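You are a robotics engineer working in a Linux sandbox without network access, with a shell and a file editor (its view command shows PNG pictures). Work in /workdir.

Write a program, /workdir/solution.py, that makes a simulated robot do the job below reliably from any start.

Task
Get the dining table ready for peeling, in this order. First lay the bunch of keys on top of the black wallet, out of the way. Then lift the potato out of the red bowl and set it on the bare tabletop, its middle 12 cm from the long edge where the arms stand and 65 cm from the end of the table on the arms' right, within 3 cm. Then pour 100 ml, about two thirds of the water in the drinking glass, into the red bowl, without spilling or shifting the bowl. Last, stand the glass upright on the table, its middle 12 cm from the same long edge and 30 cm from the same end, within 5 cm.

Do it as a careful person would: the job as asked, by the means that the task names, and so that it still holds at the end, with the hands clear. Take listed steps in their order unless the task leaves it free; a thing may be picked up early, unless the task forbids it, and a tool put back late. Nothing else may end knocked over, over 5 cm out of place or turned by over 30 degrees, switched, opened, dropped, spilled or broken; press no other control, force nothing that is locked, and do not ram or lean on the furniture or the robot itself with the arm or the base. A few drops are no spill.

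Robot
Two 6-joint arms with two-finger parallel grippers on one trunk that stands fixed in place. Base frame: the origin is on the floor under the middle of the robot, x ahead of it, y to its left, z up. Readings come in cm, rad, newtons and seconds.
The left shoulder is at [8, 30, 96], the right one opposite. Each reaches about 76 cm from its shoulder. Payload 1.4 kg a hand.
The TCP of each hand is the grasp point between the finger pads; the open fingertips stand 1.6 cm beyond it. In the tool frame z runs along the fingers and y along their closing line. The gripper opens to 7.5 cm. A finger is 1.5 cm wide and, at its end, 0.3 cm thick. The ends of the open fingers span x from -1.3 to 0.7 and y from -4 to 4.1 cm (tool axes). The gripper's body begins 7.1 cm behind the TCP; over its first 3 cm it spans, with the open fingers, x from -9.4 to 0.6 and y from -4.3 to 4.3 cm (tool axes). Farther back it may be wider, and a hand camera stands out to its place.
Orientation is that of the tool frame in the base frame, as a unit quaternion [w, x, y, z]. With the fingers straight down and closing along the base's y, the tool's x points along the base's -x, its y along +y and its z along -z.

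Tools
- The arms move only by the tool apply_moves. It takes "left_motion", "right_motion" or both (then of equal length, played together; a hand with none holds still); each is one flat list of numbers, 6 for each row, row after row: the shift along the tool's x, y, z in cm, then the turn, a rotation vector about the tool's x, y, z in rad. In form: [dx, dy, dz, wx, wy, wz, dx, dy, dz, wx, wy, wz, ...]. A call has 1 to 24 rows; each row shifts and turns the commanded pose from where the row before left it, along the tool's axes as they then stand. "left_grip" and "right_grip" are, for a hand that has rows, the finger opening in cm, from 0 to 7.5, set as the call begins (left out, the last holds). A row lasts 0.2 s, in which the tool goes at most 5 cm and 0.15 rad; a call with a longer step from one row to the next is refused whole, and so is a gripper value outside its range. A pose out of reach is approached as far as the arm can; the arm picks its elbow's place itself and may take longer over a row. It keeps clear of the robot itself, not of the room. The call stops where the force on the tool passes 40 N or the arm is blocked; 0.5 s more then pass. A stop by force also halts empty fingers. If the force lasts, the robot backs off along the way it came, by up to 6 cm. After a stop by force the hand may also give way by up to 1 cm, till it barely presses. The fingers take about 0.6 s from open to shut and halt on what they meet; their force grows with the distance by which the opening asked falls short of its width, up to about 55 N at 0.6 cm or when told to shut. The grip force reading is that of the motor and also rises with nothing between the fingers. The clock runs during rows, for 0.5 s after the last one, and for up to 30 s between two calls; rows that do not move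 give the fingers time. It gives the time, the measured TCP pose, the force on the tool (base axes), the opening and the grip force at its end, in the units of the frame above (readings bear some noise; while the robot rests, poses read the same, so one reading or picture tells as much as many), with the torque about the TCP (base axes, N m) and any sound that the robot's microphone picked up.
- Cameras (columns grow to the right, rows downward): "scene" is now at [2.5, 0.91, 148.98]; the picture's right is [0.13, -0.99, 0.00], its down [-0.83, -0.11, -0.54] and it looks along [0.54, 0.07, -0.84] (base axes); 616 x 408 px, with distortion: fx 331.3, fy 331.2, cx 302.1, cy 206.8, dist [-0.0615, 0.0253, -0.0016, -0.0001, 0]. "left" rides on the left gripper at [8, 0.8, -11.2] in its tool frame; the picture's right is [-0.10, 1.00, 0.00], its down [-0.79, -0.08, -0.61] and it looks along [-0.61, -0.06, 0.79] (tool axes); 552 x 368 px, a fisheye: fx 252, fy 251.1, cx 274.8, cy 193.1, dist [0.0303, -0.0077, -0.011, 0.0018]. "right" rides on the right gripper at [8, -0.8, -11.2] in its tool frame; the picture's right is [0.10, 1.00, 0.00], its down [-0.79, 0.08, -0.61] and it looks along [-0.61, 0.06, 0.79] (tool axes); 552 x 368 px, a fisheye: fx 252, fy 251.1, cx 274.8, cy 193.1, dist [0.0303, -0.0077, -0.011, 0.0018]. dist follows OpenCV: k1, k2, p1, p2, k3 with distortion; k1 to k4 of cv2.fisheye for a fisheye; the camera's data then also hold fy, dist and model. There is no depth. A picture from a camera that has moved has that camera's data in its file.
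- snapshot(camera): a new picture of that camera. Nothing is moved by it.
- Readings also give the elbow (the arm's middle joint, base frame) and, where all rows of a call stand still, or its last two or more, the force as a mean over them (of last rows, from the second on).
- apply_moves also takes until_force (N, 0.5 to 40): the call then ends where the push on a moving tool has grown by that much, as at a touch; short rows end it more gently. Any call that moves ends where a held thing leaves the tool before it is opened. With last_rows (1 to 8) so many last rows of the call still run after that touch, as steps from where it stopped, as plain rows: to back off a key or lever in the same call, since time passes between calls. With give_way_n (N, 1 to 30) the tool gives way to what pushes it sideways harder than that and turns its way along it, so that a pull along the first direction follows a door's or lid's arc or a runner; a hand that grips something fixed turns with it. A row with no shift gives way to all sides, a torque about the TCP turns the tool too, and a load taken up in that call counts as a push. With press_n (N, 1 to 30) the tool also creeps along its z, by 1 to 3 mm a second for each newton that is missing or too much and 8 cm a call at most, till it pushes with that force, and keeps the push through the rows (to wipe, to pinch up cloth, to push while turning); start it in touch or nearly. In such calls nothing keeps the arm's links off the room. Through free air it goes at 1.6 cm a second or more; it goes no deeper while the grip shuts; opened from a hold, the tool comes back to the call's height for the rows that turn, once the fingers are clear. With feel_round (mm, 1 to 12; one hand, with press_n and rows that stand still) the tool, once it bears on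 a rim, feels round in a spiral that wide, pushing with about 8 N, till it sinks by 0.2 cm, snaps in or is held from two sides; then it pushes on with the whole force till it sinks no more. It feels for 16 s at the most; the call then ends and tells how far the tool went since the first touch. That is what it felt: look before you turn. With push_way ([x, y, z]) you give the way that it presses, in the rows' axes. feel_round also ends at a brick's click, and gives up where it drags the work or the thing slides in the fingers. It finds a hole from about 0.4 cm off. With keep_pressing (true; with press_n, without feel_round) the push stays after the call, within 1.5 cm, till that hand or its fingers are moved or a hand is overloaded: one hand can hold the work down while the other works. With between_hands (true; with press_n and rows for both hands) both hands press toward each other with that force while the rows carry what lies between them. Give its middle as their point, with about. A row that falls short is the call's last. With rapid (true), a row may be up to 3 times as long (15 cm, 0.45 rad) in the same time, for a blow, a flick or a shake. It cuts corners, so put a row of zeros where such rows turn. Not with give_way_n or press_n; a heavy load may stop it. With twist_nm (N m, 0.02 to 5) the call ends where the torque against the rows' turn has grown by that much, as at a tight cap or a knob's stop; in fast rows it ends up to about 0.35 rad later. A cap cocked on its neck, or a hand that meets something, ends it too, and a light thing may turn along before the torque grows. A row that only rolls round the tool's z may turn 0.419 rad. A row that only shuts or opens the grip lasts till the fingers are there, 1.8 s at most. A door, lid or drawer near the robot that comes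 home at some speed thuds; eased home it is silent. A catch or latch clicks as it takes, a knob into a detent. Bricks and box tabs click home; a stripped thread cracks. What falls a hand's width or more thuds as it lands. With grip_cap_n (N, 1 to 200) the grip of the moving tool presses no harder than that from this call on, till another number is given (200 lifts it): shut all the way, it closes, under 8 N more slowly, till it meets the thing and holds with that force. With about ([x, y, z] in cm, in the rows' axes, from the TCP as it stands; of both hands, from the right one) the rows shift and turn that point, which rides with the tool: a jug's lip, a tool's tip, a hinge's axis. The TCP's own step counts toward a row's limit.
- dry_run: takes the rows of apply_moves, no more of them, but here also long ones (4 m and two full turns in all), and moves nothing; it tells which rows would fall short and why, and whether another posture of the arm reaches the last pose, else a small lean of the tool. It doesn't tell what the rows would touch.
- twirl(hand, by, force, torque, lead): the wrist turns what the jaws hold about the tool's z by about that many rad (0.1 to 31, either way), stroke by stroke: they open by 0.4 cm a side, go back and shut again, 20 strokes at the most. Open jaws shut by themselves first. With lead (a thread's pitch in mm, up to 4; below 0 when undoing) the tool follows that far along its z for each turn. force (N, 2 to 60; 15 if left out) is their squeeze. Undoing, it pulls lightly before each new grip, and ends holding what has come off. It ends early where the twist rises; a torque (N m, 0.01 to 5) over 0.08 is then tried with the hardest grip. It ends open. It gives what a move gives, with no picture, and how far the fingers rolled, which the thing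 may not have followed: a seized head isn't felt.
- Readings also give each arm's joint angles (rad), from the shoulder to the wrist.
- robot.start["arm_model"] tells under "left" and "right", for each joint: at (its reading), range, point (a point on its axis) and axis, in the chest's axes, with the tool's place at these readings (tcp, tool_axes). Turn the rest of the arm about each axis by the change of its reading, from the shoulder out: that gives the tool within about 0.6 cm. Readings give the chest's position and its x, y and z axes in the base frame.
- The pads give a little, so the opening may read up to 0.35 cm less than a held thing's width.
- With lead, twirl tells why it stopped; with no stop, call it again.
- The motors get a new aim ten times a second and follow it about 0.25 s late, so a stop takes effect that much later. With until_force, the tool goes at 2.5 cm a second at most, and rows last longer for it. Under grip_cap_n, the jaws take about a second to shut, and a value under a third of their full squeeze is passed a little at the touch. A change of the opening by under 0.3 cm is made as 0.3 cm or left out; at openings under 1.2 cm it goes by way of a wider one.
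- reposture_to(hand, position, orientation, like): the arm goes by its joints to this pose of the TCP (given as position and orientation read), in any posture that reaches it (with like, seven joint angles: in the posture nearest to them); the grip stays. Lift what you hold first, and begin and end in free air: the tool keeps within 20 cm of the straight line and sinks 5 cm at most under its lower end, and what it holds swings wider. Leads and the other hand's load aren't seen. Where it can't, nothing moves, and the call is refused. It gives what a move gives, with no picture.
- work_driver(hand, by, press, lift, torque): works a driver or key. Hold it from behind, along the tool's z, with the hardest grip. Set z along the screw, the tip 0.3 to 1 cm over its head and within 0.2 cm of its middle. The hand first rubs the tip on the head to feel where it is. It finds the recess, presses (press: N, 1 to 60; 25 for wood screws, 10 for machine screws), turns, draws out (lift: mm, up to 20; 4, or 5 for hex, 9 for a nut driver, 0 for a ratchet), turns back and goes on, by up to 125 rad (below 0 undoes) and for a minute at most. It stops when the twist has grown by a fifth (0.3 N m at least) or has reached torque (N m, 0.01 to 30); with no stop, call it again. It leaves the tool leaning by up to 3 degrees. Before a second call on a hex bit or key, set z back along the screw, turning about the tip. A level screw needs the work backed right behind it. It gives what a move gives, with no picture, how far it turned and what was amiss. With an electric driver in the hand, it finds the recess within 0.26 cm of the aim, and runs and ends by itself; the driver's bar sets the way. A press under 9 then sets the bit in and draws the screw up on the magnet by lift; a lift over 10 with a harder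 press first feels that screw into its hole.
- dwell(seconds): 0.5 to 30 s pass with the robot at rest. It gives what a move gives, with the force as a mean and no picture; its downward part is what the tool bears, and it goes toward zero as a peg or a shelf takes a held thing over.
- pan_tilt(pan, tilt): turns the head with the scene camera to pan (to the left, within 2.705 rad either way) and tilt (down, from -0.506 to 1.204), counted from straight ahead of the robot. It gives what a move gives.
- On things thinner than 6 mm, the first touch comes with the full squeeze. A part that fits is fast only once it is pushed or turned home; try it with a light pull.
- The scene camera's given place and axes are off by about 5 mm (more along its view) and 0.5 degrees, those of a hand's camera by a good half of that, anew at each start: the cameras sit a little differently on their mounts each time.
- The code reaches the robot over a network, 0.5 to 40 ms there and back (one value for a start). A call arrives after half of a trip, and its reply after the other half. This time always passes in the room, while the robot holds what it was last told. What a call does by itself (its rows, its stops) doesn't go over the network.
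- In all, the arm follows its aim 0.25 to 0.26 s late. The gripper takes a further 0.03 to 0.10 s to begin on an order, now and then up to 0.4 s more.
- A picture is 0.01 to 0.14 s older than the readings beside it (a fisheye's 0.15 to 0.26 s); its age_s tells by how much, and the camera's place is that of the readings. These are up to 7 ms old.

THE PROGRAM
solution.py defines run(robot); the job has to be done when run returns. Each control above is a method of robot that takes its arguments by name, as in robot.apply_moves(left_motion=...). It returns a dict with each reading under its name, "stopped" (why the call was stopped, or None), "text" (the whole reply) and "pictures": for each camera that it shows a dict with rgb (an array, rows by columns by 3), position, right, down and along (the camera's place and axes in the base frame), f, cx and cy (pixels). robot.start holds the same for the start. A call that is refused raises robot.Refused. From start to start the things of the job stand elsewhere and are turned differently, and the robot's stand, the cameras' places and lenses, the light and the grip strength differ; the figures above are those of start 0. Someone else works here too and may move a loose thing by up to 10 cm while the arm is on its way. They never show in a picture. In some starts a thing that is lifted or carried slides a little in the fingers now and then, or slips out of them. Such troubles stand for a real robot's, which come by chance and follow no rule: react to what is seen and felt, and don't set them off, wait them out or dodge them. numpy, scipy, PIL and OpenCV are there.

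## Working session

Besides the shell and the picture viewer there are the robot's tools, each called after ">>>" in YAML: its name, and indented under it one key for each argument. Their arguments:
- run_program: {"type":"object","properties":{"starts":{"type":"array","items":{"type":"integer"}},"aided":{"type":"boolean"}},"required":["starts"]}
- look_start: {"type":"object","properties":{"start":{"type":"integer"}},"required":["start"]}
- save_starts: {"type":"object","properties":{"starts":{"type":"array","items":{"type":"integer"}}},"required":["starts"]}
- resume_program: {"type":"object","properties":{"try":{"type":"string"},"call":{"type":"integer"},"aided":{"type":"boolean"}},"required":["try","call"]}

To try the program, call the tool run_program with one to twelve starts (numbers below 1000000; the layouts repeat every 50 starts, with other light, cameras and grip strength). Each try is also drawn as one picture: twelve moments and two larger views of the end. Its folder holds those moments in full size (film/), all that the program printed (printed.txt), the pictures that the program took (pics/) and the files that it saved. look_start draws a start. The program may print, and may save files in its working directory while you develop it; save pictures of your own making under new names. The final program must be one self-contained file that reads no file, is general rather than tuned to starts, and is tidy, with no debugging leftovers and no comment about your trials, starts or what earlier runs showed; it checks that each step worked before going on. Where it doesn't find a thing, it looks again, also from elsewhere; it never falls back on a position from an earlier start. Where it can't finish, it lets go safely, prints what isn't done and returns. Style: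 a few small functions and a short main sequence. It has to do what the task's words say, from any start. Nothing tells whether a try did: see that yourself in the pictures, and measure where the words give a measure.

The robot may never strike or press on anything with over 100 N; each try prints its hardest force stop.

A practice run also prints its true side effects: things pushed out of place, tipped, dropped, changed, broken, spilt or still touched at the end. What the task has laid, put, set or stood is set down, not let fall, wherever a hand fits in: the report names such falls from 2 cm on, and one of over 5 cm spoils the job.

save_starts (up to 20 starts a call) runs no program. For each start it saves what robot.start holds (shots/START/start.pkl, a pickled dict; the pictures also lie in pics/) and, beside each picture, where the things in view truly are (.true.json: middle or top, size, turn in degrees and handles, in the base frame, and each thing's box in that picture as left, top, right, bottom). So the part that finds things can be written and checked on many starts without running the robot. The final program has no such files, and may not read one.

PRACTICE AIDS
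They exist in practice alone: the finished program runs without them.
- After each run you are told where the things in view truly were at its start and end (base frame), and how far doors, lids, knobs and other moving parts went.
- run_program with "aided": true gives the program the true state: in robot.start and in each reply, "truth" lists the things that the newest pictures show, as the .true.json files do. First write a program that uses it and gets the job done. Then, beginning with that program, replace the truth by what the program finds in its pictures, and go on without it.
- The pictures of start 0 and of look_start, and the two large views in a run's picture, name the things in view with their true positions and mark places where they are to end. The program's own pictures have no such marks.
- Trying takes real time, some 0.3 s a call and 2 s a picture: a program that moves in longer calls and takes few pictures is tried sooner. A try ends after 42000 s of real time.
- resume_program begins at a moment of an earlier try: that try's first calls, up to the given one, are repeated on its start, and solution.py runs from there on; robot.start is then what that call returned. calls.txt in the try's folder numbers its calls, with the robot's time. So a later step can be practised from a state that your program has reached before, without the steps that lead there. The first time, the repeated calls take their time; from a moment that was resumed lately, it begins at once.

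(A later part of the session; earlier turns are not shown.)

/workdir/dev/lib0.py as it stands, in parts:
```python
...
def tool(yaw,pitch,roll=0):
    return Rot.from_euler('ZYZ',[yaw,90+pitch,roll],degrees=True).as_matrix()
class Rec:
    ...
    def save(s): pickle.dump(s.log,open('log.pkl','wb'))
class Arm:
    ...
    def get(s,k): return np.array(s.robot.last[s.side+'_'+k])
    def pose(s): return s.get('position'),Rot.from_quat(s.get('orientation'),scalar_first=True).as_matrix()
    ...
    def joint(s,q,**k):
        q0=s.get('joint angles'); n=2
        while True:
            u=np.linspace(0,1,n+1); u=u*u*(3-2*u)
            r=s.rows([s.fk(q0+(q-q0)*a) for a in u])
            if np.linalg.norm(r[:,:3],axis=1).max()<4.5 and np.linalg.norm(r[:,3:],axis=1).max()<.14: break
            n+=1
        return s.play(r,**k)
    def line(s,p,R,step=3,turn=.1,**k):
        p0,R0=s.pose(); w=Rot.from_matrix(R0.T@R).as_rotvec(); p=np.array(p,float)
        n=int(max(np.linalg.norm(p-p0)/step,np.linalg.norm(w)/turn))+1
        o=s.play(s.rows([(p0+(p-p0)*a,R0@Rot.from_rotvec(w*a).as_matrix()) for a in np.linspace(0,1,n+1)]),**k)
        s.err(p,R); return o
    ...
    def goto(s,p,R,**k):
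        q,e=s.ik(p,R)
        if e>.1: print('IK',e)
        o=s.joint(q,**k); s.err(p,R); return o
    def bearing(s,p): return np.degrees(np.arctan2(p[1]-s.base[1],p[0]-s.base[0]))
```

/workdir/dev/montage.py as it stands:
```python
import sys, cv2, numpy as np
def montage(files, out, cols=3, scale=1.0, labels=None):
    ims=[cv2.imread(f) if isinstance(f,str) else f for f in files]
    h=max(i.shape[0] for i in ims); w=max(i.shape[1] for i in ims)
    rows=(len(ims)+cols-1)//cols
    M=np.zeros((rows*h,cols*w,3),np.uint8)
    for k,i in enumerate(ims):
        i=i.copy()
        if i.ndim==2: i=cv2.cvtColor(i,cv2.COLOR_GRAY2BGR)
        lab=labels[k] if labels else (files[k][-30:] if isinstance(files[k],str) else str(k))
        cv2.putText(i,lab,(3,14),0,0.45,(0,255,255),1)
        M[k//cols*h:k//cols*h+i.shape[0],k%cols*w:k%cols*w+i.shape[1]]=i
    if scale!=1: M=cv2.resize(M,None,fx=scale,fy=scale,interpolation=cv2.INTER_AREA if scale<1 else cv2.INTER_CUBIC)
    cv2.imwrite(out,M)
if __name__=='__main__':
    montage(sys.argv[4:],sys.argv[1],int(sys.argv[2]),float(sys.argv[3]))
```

>>> run_program:
  starts: [0]
  aided: true

```text
start 0: the program ran to its end; ended at 44 s after 34 calls; force stops 0; side effects: none; picture: runs/003_start0/film.png
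truly, at the start (base frame, cm): bunch of keys middle [55.2, 14.4, 79.3], turned 88.0 degrees; wallet middle [69.0, 33.9, 79.9], turned -4.0 degrees; potato middle [66.0, -13.0, 81.7], turned 180.0 degrees; dining table top [92.0, 10.0, 79.0], turned -180.0 degrees; glass middle [68.0, -39.2, 84.5], turned -62.0 degrees; bowl middle [66.0, -13.0, 82.0], turned -180.0 degrees
truly, at the end (base frame, cm): bunch of keys middle [55.2, 14.4, 79.3], turned 88.0 degrees; wallet middle [69.0, 33.9, 79.9], turned -4.0 degrees; potato middle [66.0, -13.0, 81.7], turned 180.0 degrees; dining table top [92.0, 10.0, 79.0], turned -180.0 degrees; glass middle [68.0, -39.2, 84.5], turned -62.0 degrees; bowl middle [66.0, -13.0, 82.0], turned -180.0 degrees
8] err [0.14 0.64 0.28] [ 0.96 -0.96  0.34] F [ 4.  -1.7  0.7] w 7.49 0.1 q [ 0.3   0.57  0.    1.42  0.53  1.59 -0.01]
9 left t 17.8 at [55.15 14.45 91.16] err [-0.05  0.05 -0.14] [ 0.52 -0.19 -0.21] F [-9.1  2.7 -0.2] w 7.49 0.1 q [ 0.31  0.59  0.    1.41  0.54  1.58 -0.01]
11 left t 18.7 at [55.44 14.16 84.9 ] err [ 0.24 -0.24  0.6 ] [ 0.2  -0.36 -0.05] F [1.5 0.5 2.7] w 7.49 0.1 q [0.31 0.67 0.   1.54 0.32 1.58 0.  ]
12 left t 19.4 at [55.16 14.37 84.25] err [-0.04 -0.03 -0.05] [-0.23 -0.07 -0.09] F [1.  0.5 1.5] w 7.49 0.0 q [0.31 0.67 0.   1.56 0.3  1.57 0.  ]
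15 left t 20.8 at [55.1  14.51 92.65] err [-0.1   0.11 -1.65] [ 0.41  1.66 -0.09] F [ 5.2 -2.4 -1.2] w 7.49 0.1 q [ 0.3   0.6   0.    1.32  0.64  1.57 -0.  ]
18 right t 30.5 at [ 35.07 -30.14 105.04] err [ 0.07 -0.14  0.04] [-0.71 -0.24 -0.38] F [ 0.3 -0.8 -0.6] w 7.49 0.2 q [ 0.01 -0.38  0.    1.96  0.85  1.59  0.  ]
19 right t 33.5 at [ 61.5  -13.19  98.03] err [-0.5  -0.19  0.33] [-0.37  0.06  0.09] F [-10.2  -3.2  -3.4] w 7.49 0.1 q [0.3  0.7  0.   1.03 0.63 1.59 0.01]
21 right t 35.6 at [ 45.38 -29.54  99.53] err [ 0.38  0.46 -0.47] [0.06 0.31 0.41] F [ 6.2 -0.5  2.1] w 7.49 0.1 q [ 0.01 -0.12  0.    2.08  0.31  1.57  0.01]
22 right t 37.5 at [ 59.44 -38.02  93.71] err [-0.17 -0.07  0.72] [-0.   -1.14  0.16] F [-9.6  2.2 -1.8] w 7.49 0.1 q [-0.15  0.52  0.    1.51  0.31  1.56 -0.  ]
23 right t 38.2 at [ 59.6  -38.07  92.87] err [-0.01 -0.12 -0.12] [-0.14 -0.04  0.07] F [-3.9  0.3 -0.8] w 7.49 0.1 q [-0.15  0.55  0.    1.49  0.32  1.57 -0.  ]
25 right t 39.3 at [ 57.92 -37.78  89.71] err [ 0.2  -0.11 -0.79] [ 0.2   1.25 -0.24] F [ 2.4 -0.9 -1.6] w 7.49 0.0 q [-0.15  0.44  0.    1.96 -0.28  1.57  0.  ]
26 right t 40.1 at [ 57.66 -37.67  90.47] err [-0.06  0.   -0.03] [-0.04  0.09 -0.19] F [ 4.4 -0.8 -1.6] w 7.49 0.0 q [-0.15  0.41  0.    1.98 -0.3   1.57  0.  ]
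28 right t 41.0 at [ 58.88 -37.85  88.99] err [ 0.18 -0.03  1.07] [-0.03 -0.98 -0.21] F [-0.2 -0.3  2.7] w 7.49 0.1 q [-0.15  0.5   0.    2.12 -0.71  1.57  0.  ]
29 right t 41.8 at [ 58.69 -37.79  87.82] err [-0.01  0.03 -0.1 ] [-0.02 -0.31  0.04] F [0.5 0.1 2.7] w 7.49 0.0 q [-0.15  0.53  0.    2.12 -0.73  1.57  0.  ]
31 right t 42.7 at [ 62.35 -38.41  86.57] err [-0.07 -0.04  0.02] [-0.02 -0.31  0.04] F [-6.8  1.1  2.8] w 7.49 0.1 q [-0.15  0.66  0.    1.95 -0.69  1.57  0.  ]
32 right t 43.4 at [ 62.32 -38.31  86.44] err [-0.1   0.06 -0.11] [0.03 0.   0.2 ] F [-5.4  0.2  2.5] w 7.49 0.0 q [-0.15  0.66  0.    1.95 -0.69  1.57  0.  ]
```

```bash
cd /workdir; ls runs/003_start0 runs/003_start0/pics runs/003_start0/film; head -c 5000 runs/003_start0/printed.txt; cut -c1-150 runs/003_start0/calls.txt | head -20
```

```text
runs/003_start0:
calls.txt
film
film.png
log.pkl
pics
printed.txt
solution.py

runs/003_start0/film:
00_0s.png
01_6s.png
02_11s.png
03_11s.png
04_16s.png
05_20s.png
06_20s.png
07_26s.png
08_33s.png
09_39s.png
10_43s.png
11_44s.png

runs/003_start0/pics:
000_left.json
000_left.png
000_right.json
000_right.png
000_scene.json
000_scene.png
008_scene.json
008_scene.png
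013_left.json
013_left.png
016_left.json
016_left.png
017_scene.json
017_scene.png
025_right.json
025_right.png
029_right.json
029_right.png
033_right.json
033_right.png
036_right.json
036_right.png
039_right.json
039_right.png
040_scene.json
040_scene.png
[{'name': 'bunch of keys', 'centre': [55.2, 14.4, 79.3], 'size': [7.0, 6.4, 0.7], 'yaw': 88.0, 'tilt': 0, 'foot_top_z': [79.0, 79.7]}, {'name': 'wallet', 'centre': [69.0, 33.9, 79.9], 'size': [11.0, 9.2, 1.8], 'yaw': -4.0, 'tilt': 0, 'foot_top_z': [79.0, 80.8]}, {'name': 'potato', 'centre': [66.0, -13.0, 81.7], 'size': [8.4, 5.7, 4.4], 'yaw': 180.0, 'tilt': 0, 'foot_top_z': [79.5, 83.9]}, {'name': 'dining table', 'top': [92.0, 10.0, 79.0], 'size': [76.0, 128.0], 'yaw': -180.0}, {'name': 'glass', 'centre': [68.0, -39.2, 84.5], 'size': [6.8, 6.8, 11.0], 'yaw': -62.0, 'tilt': 0, 'foot_top_z': [79.0, 90.0]}, {'name': 'bowl', 'centre': [66.0, -13.0, 82.0], 'size': [15.0, 14.3, 5.9], 'yaw': -180.0, 'tilt': 0, 'foot_top_z': [79.0, 84.9]}]
[39.77, 30.29, 88.53] 0.9 []
[39.77, 30.29, 88.53] 1.9 []
time: 1.9
left_position: [39.77, 30.29, 88.53]
left_orientation: [0.002, 0.0, 1.0, 0.003]
left_contact_force: [0.1, 0.8, -0.2]
left_mean force: [-0.12, -0.04, 0.15]
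left_ft_torque: [0.0, 0.02, -0.02]
left_width: 7.49
left_gripper_force: 0.1
left_joint angles: [-0.005, 0.466, 0.0, 1.627, 1.045, 1.576, -0.005]
left_elbow: [19.92, 30.1, 119.61]
right_position: [39.73, -30.35, 88.42]
right_orientation: [0.001, 0.0, 1.0, -0.003]
right_contact_force: [0.0, -0.3, 1.3]
right_mean force: [0.16, -0.02, -0.05]
right_ft_torque: [0.0, 0.0, 0.0]
right_width: 7.49
right_gripper_force: 0.0
right_joint angles: [-0.007, 0.468, 0.0, 1.628, 1.044, 1.578, -0.005]
right_elbow: [19.93, -30.11, 119.61]
left joints allow a turn about the tool's z of: [2.094, -2.094]
chest position: [0.01, -0.0, 96.0]
chest axes: [[1.0, 0.0, 0.0], [0.0, 1.0, 0.0], [0.0, 0.0, 1.0]]
head pan, tilt: [0.127, 1.0]
[ 20.7   67.22 104.86]
[ 20.67 -67.2  104.83]
[]
dict_keys(['stopped', 'text', 'taken', 'truth', 'pictures']) taken
8 left t 17.0 at [55.34 15.04 91.58] err [0.14 0.64 0.28] [ 0.96 -0.96  0.34] F [ 4.  -1.7  0.7] w 7.49 0.1 q [ 0.3   0.57  0.    1.42  0.53  1.59 -0.01]
9 left t 17.8 at [55.15 14.45 91.16] err [-0.05  0.05 -0.14] [ 0.52 -0.19 -0.21] F [-9.1  2.7 -0.2] w 7.49 0.1 q [ 0.31  0.59  0.    1.41  0.54  1.58 -0.01]
11 left t 18.7 at [55.44 14.16 84.9 ] err [ 0.24 -0.24  0.6 ] [ 0.2  -0.36 -0.05] F [1.5 0.5 2.7] w 7.49 0.1 q [0.31 0.67 0.   1.54 0.32 1.58 0.  ]
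12 left t 19.4 at [55.16 14.37 84.25] err [-0.04 -0.03 -0.05] [-0.23 -0.07 -0.09] F [1.  0.5 1.5] w 7.49 0.0 q [0.31 0.67 0.   1.56 0.3  1.57 0.  ]
15 left t 20.8 at [55.1  14.51 92.65] err [-0.1   0.11 -1.65] [ 0.41  1.66 -0.09] F [ 5.2 -2.4 -1.2] w 7.49 0.1 q [ 0.3   0.6   0.    1.32  0.64  1.57 -0.  ]
18 right t 30.5 at [ 35.07 -30.14 105.04] err [ 0.07 -0.14  0.04] [-0.71 -0.24 -0.38] F [ 0.3 -0.8 -0.6] w 7.49 0.2 q [ 0.01 -0.38  0.    1.96  0.85  1.59  0.  ]
19 right t 33.5 at [ 61.5  -13.19  98.03] err [-0.5  -0.19  0.33] [-0.37  0.06  0.09] F [-10.2  -3.2  -3.4] w 7.49 0.1 q [0.3  0.7  0.   1.03 0.63 1.59 0.01]
21 right t 35.6 at [ 45.38 -29.54  99.53] err [ 0.38  0.46 -0.47] [0.06 0.31 0.41] F [ 6.2 -0.5  2.1] w 7.49 0.1 q [ 0.01 -0.12  0.    2.08  0.31  1.57  0.01]
22 right t 37.5 at [ 59.44 -38.02  93.71] err [-0.17 -0.07  0.72] [-0.   -1.14  0.16] F [-9.6  2.2 -1.8] w 7.49 0.1 q [-0.15  0.52  0.    1.51  0.31  1.56 -0.  ]
23 right t 38.2 at [ 59.6  -38.07  92.87] err [-0.01 -0.12 -0.12] [-0.14 -0.04  0.07] F [-3.9  0.3 -0.8] w 7.49 0.1 q [-0.15  0.55  0.    1.49  0.32  1.57 -0.  ]
25 right t 39.3 at [ 57.92 -37.78  89.71] err [ 0.2  -0.11 -0.79] [ 0.2   1.25 -0.24] F [ 2.4 -0.9 -1.6] w 7.49 0.0 q [-0.15  0.44  0.    1.96 -0.28  1.57  0.  ]
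26 right t 40.1 at [ 57.66 -37.67  90.47] err [-0.06  0.   -0.03] [-0.04  0.09 -0.19] F [ 4.4 -0.8 -1.6] w 7.49 0.0 q [-0.15  0.41  0.    1.98 -0.3   1.57  0.  ]
28 right t 41.0 at [ 58.88 -37.85  88.99] err [ 0.18 -0.03  1.07] [-0.03 -0.98 -0.21] F [-0.2 -0.3  2.7] w 7.49 0.1 q [-0.15  0.5   0.    2.12 -0.71  1.57  0.  ]
29 right t 41.8 at [ 58.69 -37.79  87.82] err [-0.01  0.03 -0.1 ] [-0.02 -0.31  0.04] F [0.5 0.1 2.7] w 7.49 0.0 q [-0.15  0.53  0.    2.12 -0.73  1.57  0.  ]
31 right t 42.7 at [ 62.35 -38.41  86.57] err [-0.07 -0.04  0.02] [-0.02 -0.31  0.04] F [-6.8  1.1  2.8] w 7.49 0.1 q [-0.15  0.66  0.    1.95 -0.69  1.57  0.  ]
32 right t 43.4 at [ 62.32 -38.31  86.44] err [-0.1   0.06 -0.11] [0.03 0.   0.2 ] F [-5.4  0.2  2.5] w 7.49 0.0 q [-0.15  0.66  0.    1.95 -0.69  1.57  0.  ]
1 0.9 s apply_moves
2 1.9 s apply_moves
3 5.8 s apply_moves
4 9.8 s apply_moves
5 10.9 s pan_tilt
6 10.9 s snapshot
7 16.3 s apply_moves
8 17.0 s apply_moves
9 17.8 s apply_moves
10 17.8 s snapshot
11 18.7 s apply_moves
12 19.4 s apply_moves
13 19.5 s snapshot
14 19.5 s snapshot
15 20.8 s apply_moves
16 26.2 s apply_moves
17 26.9 s apply_moves
18 30.5 s apply_moves
19 33.5 s apply_moves
20 33.5 s snapshot
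```

View /workdir/runs/003_start0/film.png

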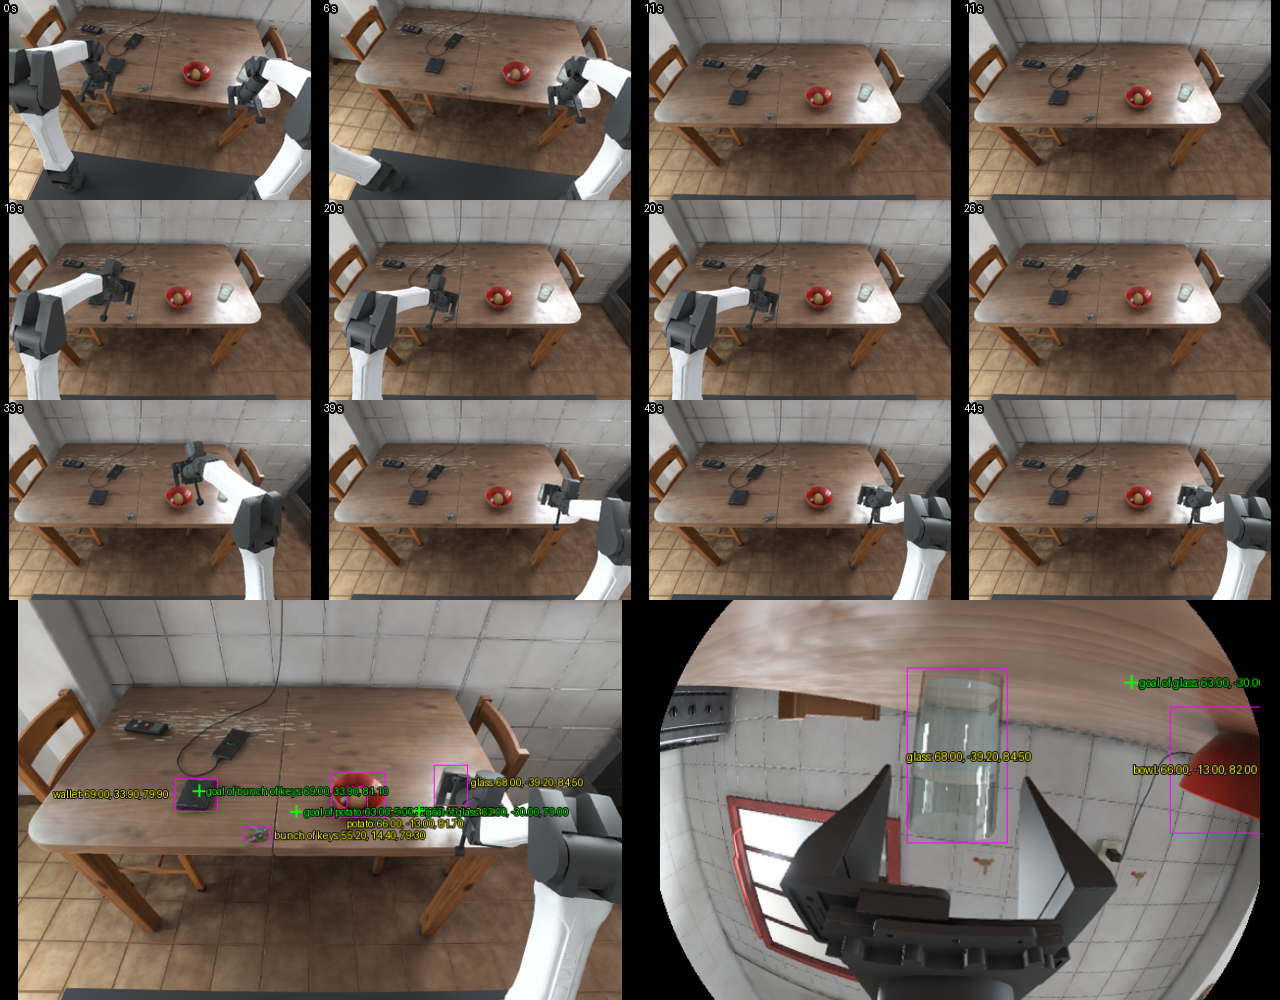

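```bash
cd /workdir; P=runs/003_start0/pics; python3 dev/montage.py pics/m1.png 3 1 $P/008_scene.png $P/013_left.png $P/016_left.png $P/017_scene.png $P/025_right.png $P/029_right.png $P/033_right.png $P/036_right.png $P/039_right.png; python3 dev/montage.py pics/m2.png 1 3 $P/008_scene.png
```

```text
(no output)
```

View /workdir/pics/m1.png

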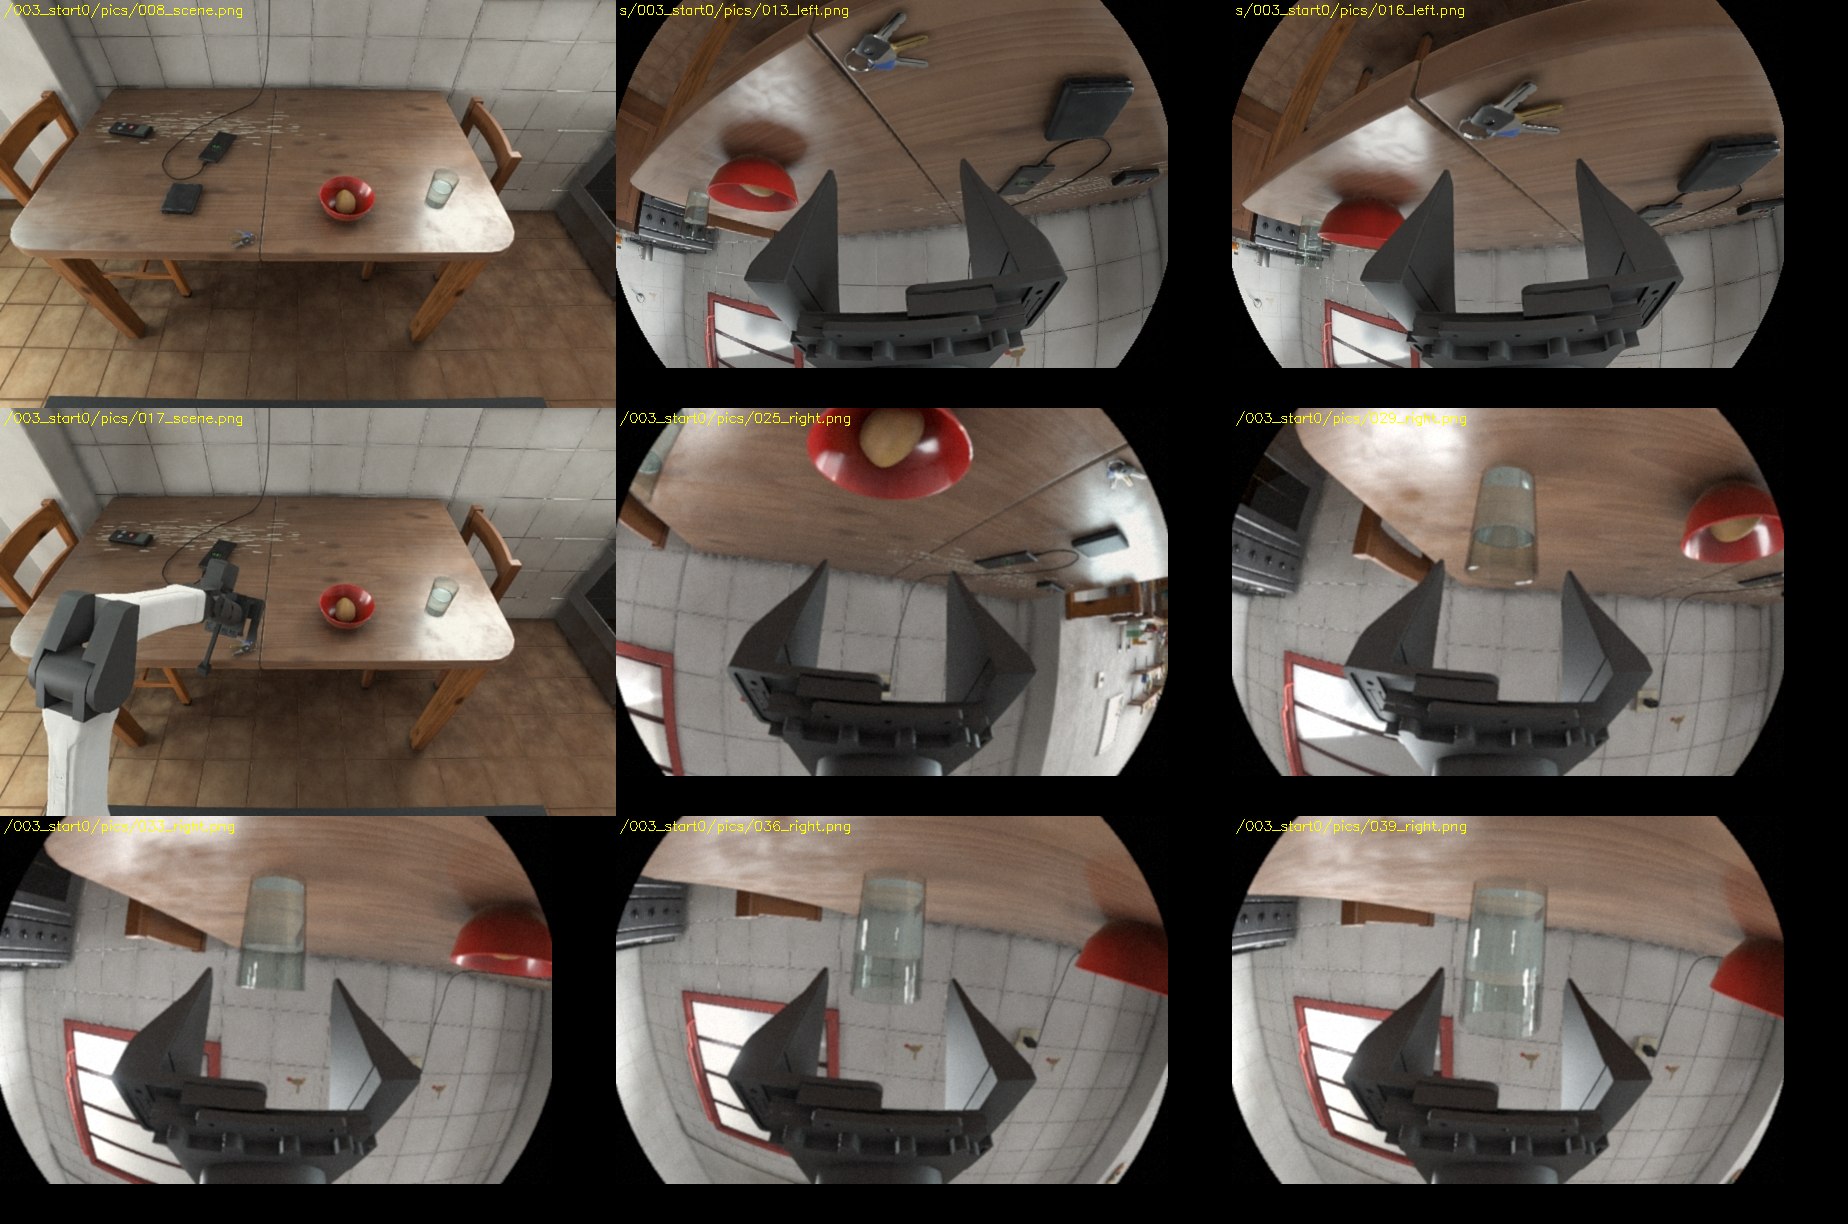

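View /workdir/pics/m2.png

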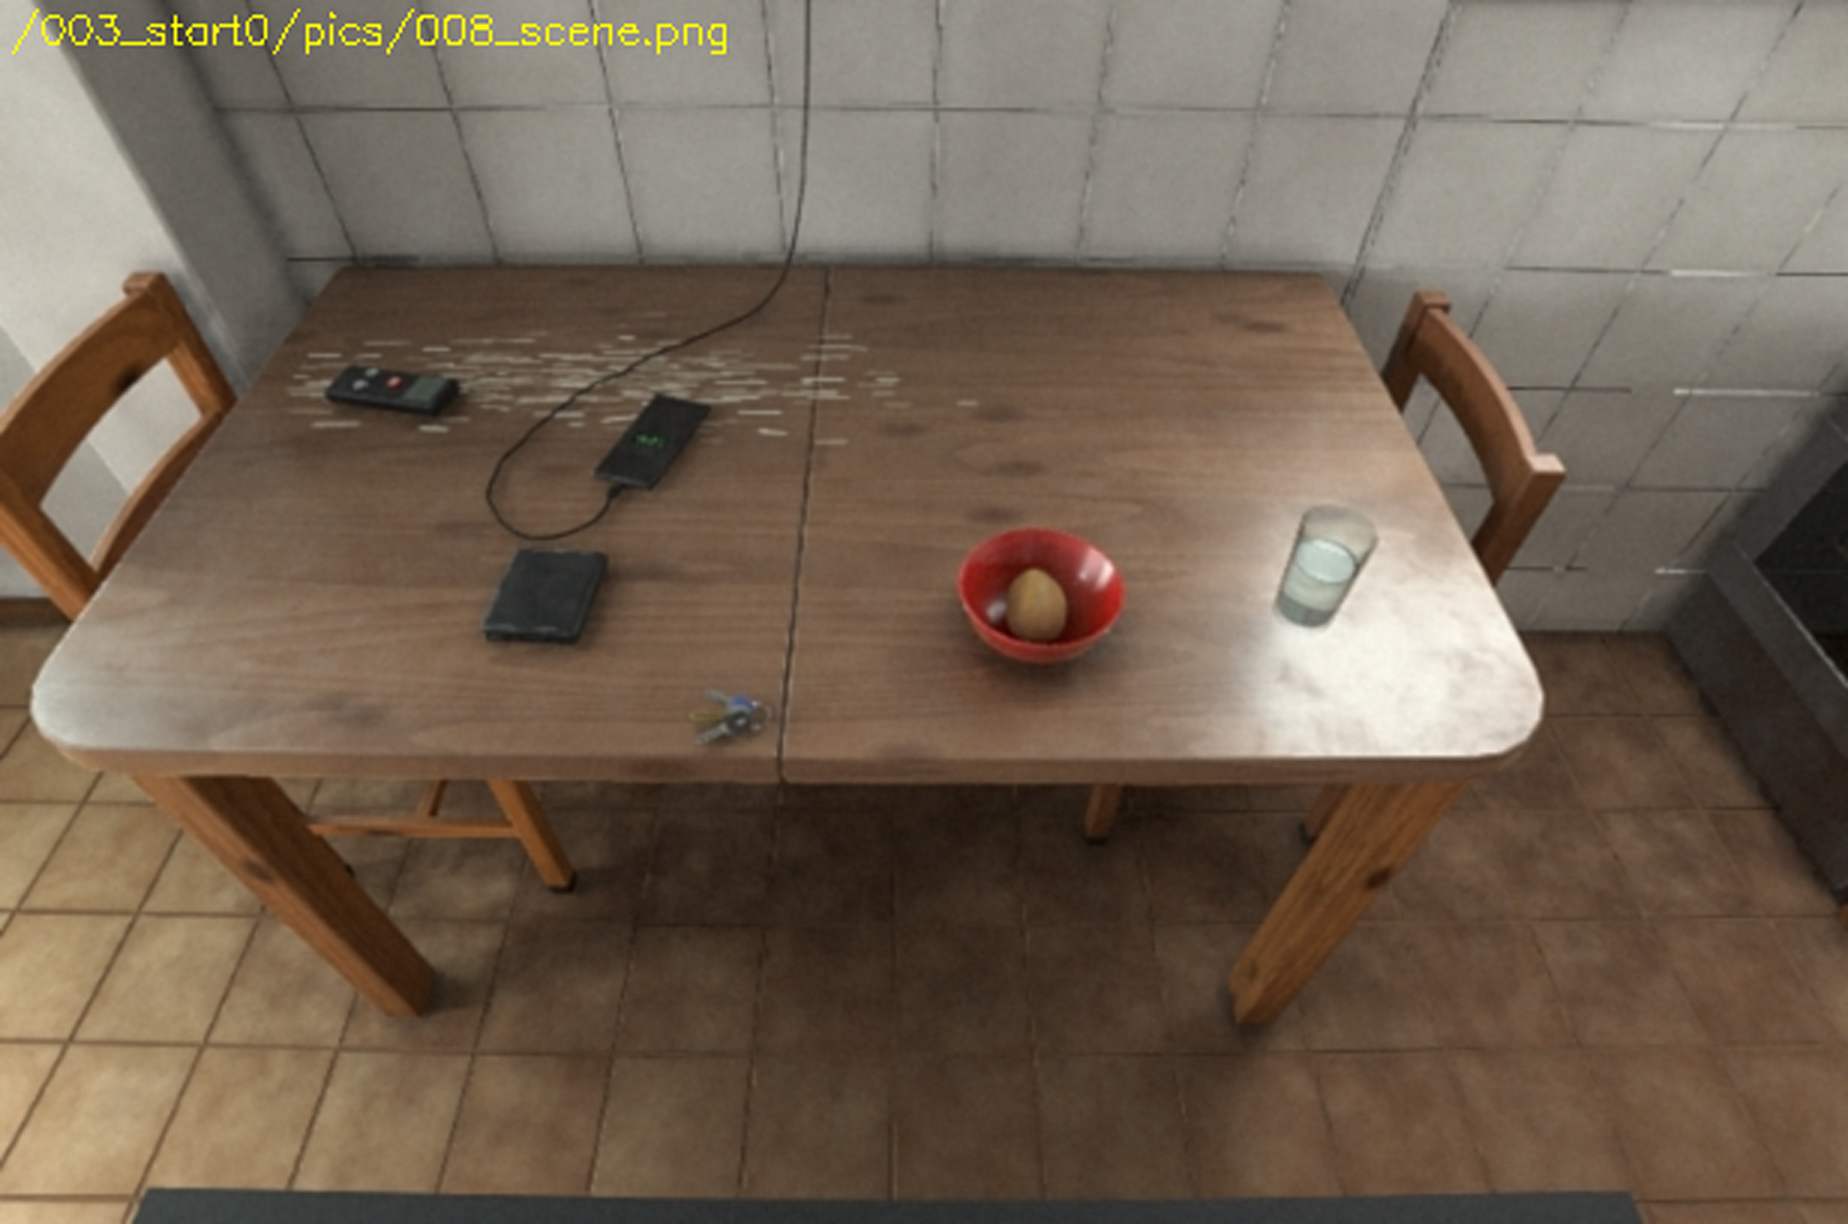

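```bash
cd /workdir; cat > dev/cam0.py <<'E'
import numpy as np, cv2, pickle
from scipy.spatial.transform import Rotation as Rot
np.set_printoptions(precision=2,suppress=True,linewidth=170)
class View:
    def __init__(s,p):
        s.rgb=p['rgb']; s.pos=np.array(p['position'],float)
        s.R=Rot.from_matrix(np.array([p['right'],p['down'],p['along']]).T).as_matrix()
        s.f=np.array([p['f'],p.get('fy',p['f'])]); s.c=np.array([p['cx'],p['cy']]); s.d=np.array(p.get('dist',[0]*5)); s.fish=p.get('model')=='fisheye'
    def project(s,P):
        X=(np.asarray(P,float)-s.pos)@s.R; d=s.d
        if s.fish:
            r=np.hypot(X[...,0],X[...,1])+1e-9; t=np.arctan2(r,X[...,2]); t2=t*t
            return X[...,:2]*(t*(1+t2*(d[0]+t2*(d[1]+t2*(d[2]+t2*d[3]))))/r)[...,None]*s.f+s.c
        x,y=X[...,0]/X[...,2],X[...,1]/X[...,2]; r2=x*x+y*y; k=1+r2*(d[0]+r2*(d[1]+r2*d[4]))
        return np.stack([x*k+2*d[2]*x*y+d[3]*(r2+2*x*x),y*k+d[2]*(r2+2*y*y)+2*d[3]*x*y],-1)*s.f+s.c
def pics(run):
    log=pickle.load(open(f'/workdir/runs/{run}/log.pkl','rb'))
    return [(i,c,p) for i,(n,k,o) in enumerate(log) for c,p in o.get('pictures',{}).items()],log
def circle(c,r,n=60):
    a=np.linspace(0,2*np.pi,n); return np.array(c)+r*np.c_[np.cos(a),np.sin(a),0*a]
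def draw(im,v,P,col=(0,255,0),S=1):
    for u in v.project(P): 
        if np.all(np.abs(u)<5000): cv2.circle(im,tuple(np.round(((u+.5)*S-.5)*16).astype(int)),12,col,-1,cv2.LINE_AA,4)
E
cat > dev/a1.py <<'E'
from cam0 import *; from montage import montage
P,log=pics('003_start0'); ims=[]
for i,c,p in P:
    v=View(p); im=v.rgb[...,::-1].copy()
    for a,b in (((51,-60),(51,80)),((133,-60),(133,80)),((51,-60),(133,-60)),((51,80),(133,80)),((51,10),(133,10))):
        draw(im,v,np.linspace((*a,79),(*b,79),60))
    draw(im,v,circle((68,-39.2,90),3.4,20)); draw(im,v,circle((68,-39.2,79),2.9,20)); draw(im,v,circle((66,-13,84.9),7.3,30)); draw(im,v,[(55.2,14.4,79.3)])
    ims.append(im)
montage(ims,'../pics/m1.png',3)
ims=[cv2.resize(p['rgb'][30:240,200:350,::-1][::-1,::-1],None,fx=3.2,fy=3.2,interpolation=cv2.INTER_CUBIC) for i,c,p in P[-5:-1]]
montage(ims,'../pics/m2.png',4)
E
cd dev; python3 a1.py
```

```text
(no output)
```

View /workdir/pics/m1.png

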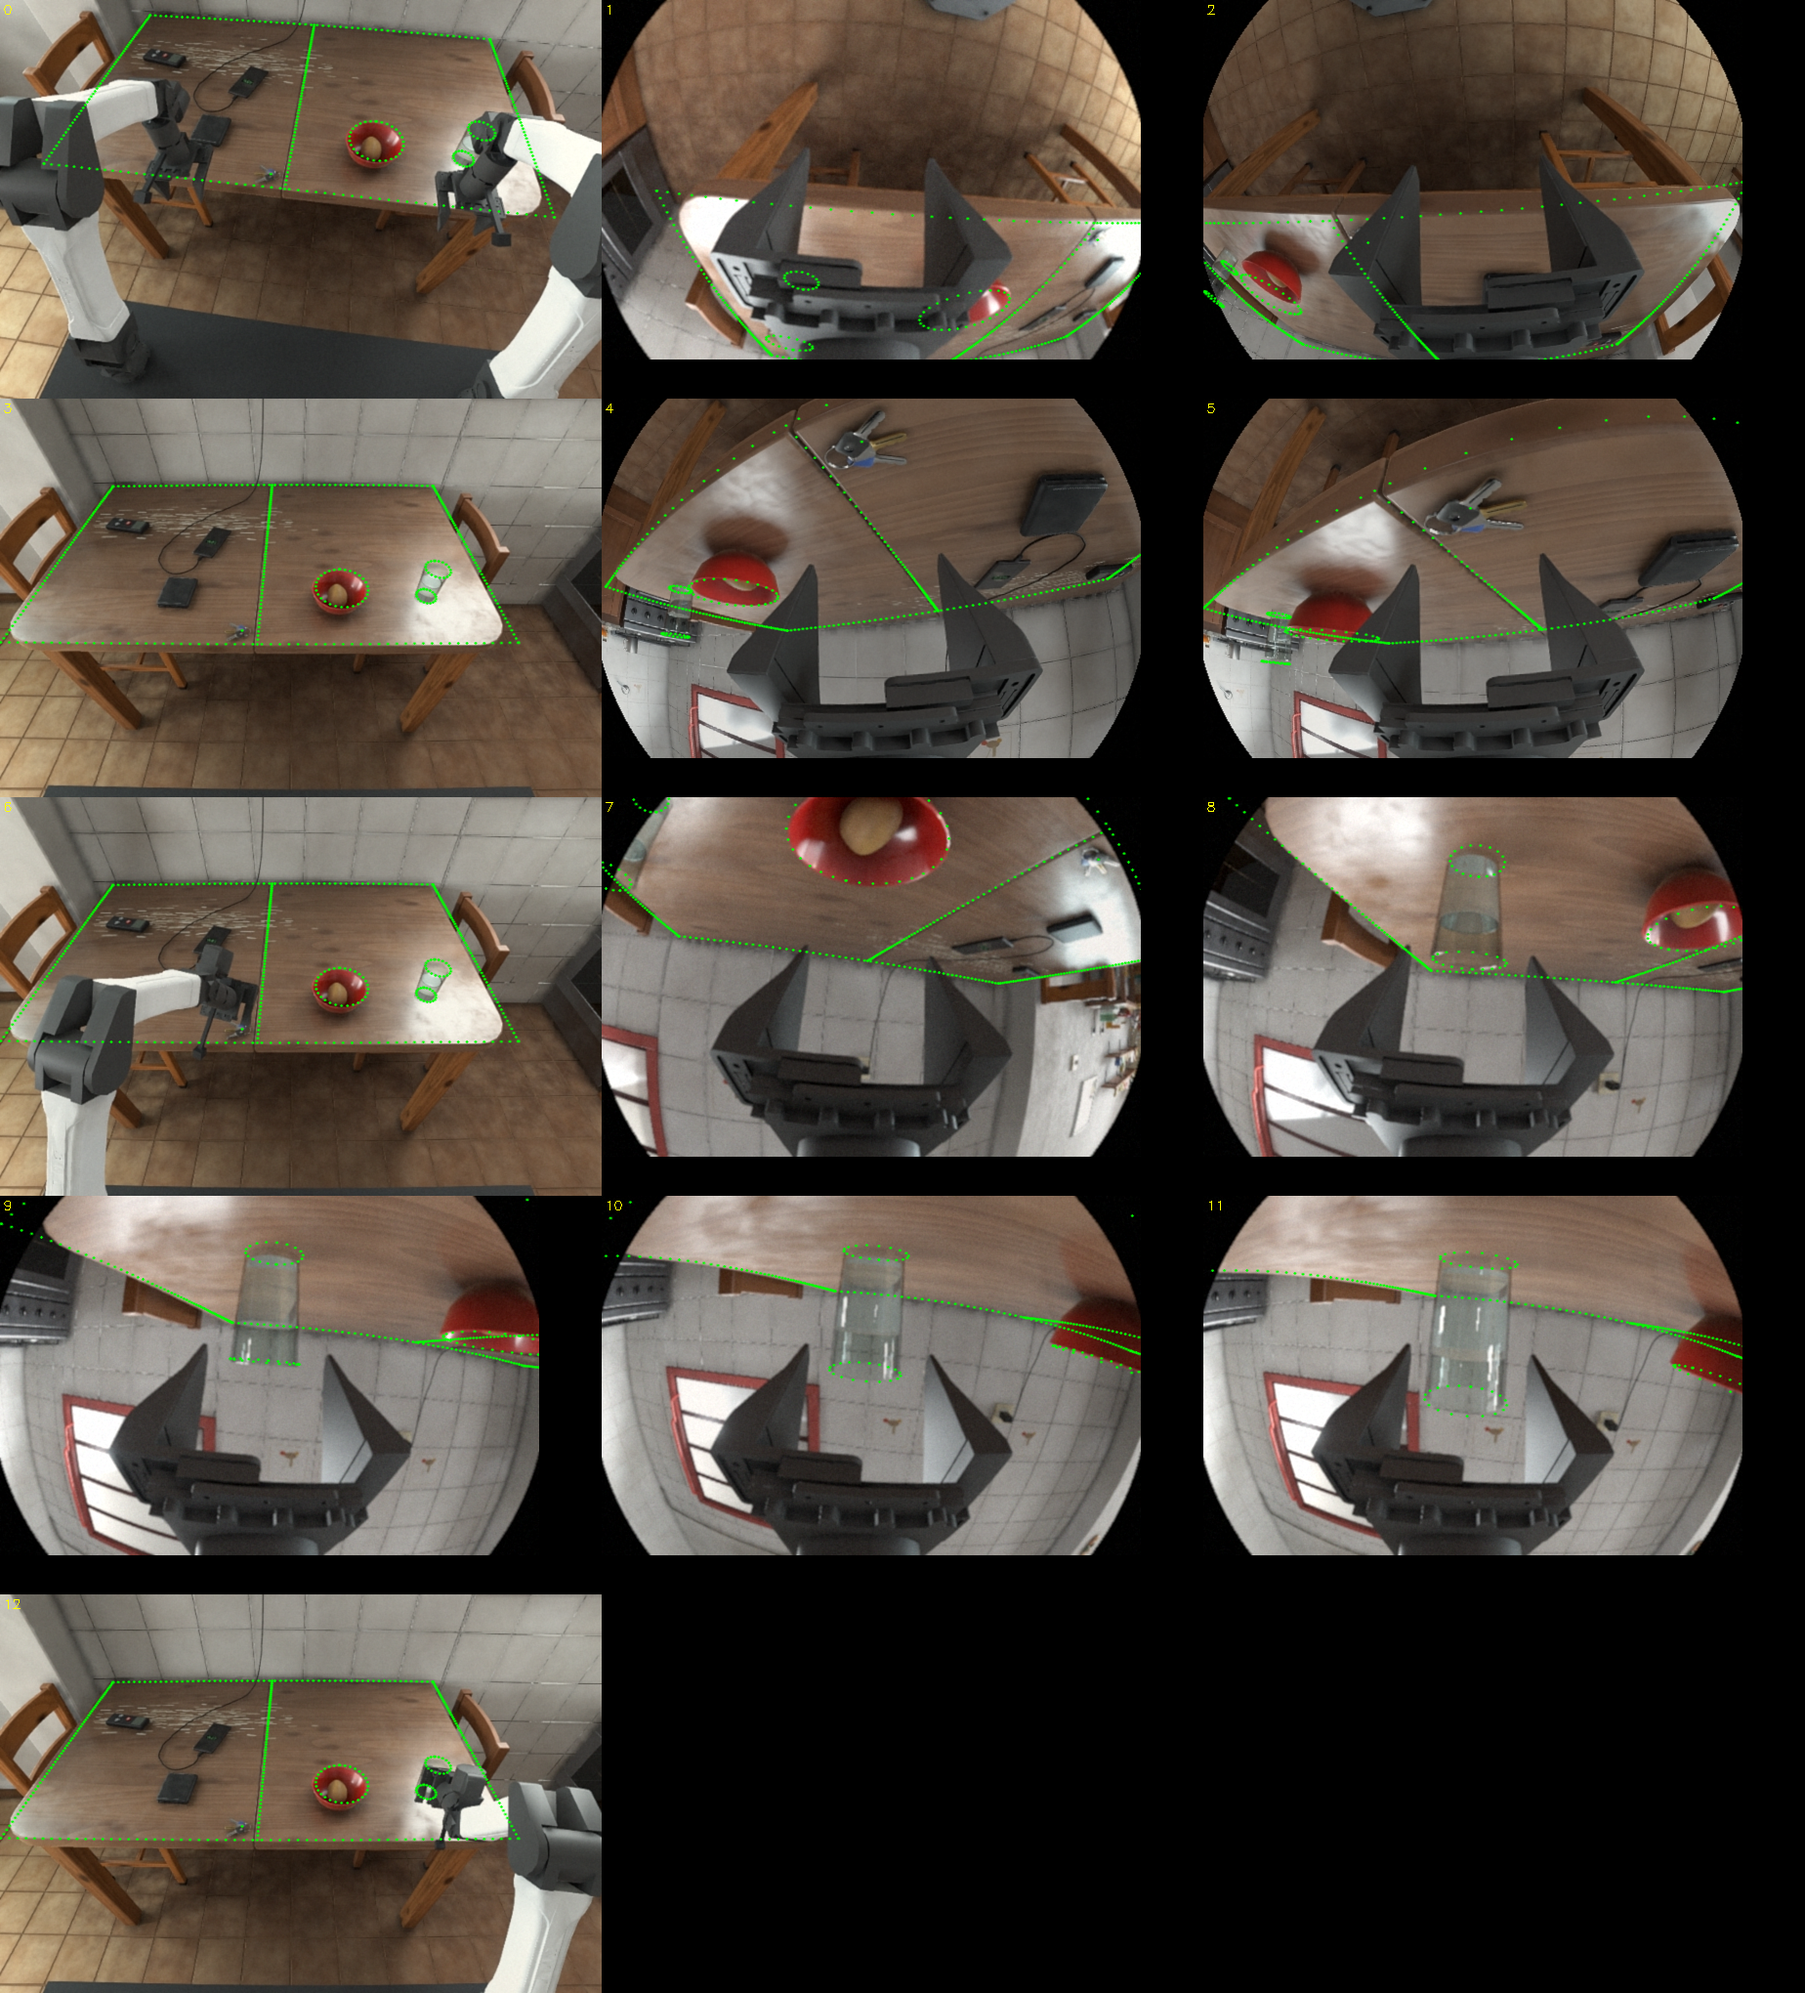

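View /workdir/pics/m2.png

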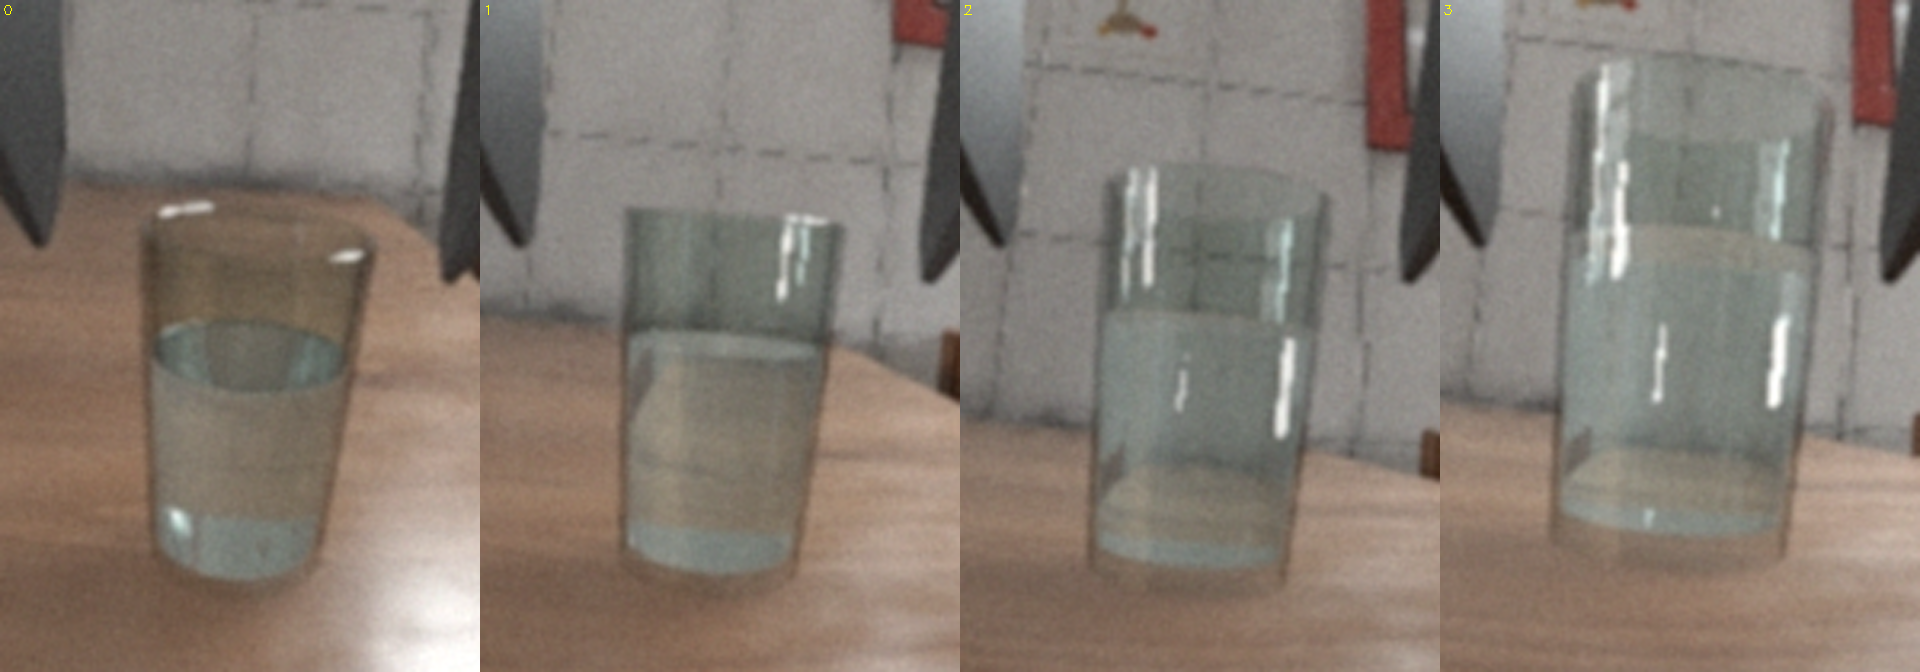

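```bash
cd /workdir
cat > dev/e2.py <<'E'
def run(robot):
    robot=Rec(robot)
    try: main(robot)
    finally: robot.save()
def main(robot):
    Arm.err=lambda *a:None
    T={t['name']:t for t in robot.start['truth']}
    L,R=Arm(robot,'left'),Arm(robot,'right')
    def snap(c):
        if c!='scene': robot.dwell(seconds=.5)
        T.update({t['name']:t for t in robot.snapshot(camera=c)['truth']})
    for a in (L,R):
        a.joint(np.array([-1.2,.1,0,1.5,.9,1.57,0]))
    for pan,tilt in ((0,.3),(-.5,.95),(.35,.95),(0,.85)):
        robot.pan_tilt(pan=pan,tilt=tilt); snap('scene')
    k=np.array(T['bunch of keys']['centre'])
    for h,d in ((4,12),(2,6),(2,2)):
        Q=tool(L.bearing(k),45)
        L.goto(k+[0,0,h]-Q[:,2]*d,Q); snap('left')
    snap('scene')
    k=np.array(T['wallet']['centre']); Q=tool(L.bearing(k),45)
    L.line(L.pose()[0]+[-3,0,5],L.pose()[1])
    L.line(k-Q[:,2]*8,Q); snap('left')
    L.line(k-Q[:,2]*20,Q)
    L.joint(np.array([-1.2,.1,0,1.5,.9,1.57,0]))
    k=np.array(T['potato']['centre'])
    R.goto([35,-25,105],tool(0,50))
    for d in (18,10):
        Q=tool(R.bearing(k),45)
        R.goto(k-Q[:,2]*d,Q); snap('right')
    R.line(k+[-10,0,18],Q)
    for a in (0,40,75):
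        R.line(k+[0,-8,19],Rot.from_euler('x',-a,degrees=True).as_matrix()@tool(0,25)); snap('right')
    snap('scene')
    R.line([42,-25,102],tool(0,40)); snap('scene')
    k=np.array(T['glass']['centre'])
    for pitch,d in ((45,16),(35,12),(27,9)):
        Q=tool(R.bearing(k),pitch)
        R.line(k-Q[:,2]*d,Q); snap('right')
    snap('scene')
E
cat dev/lib0.py dev/e2.py > solution.py
```

```text
(no output)
```

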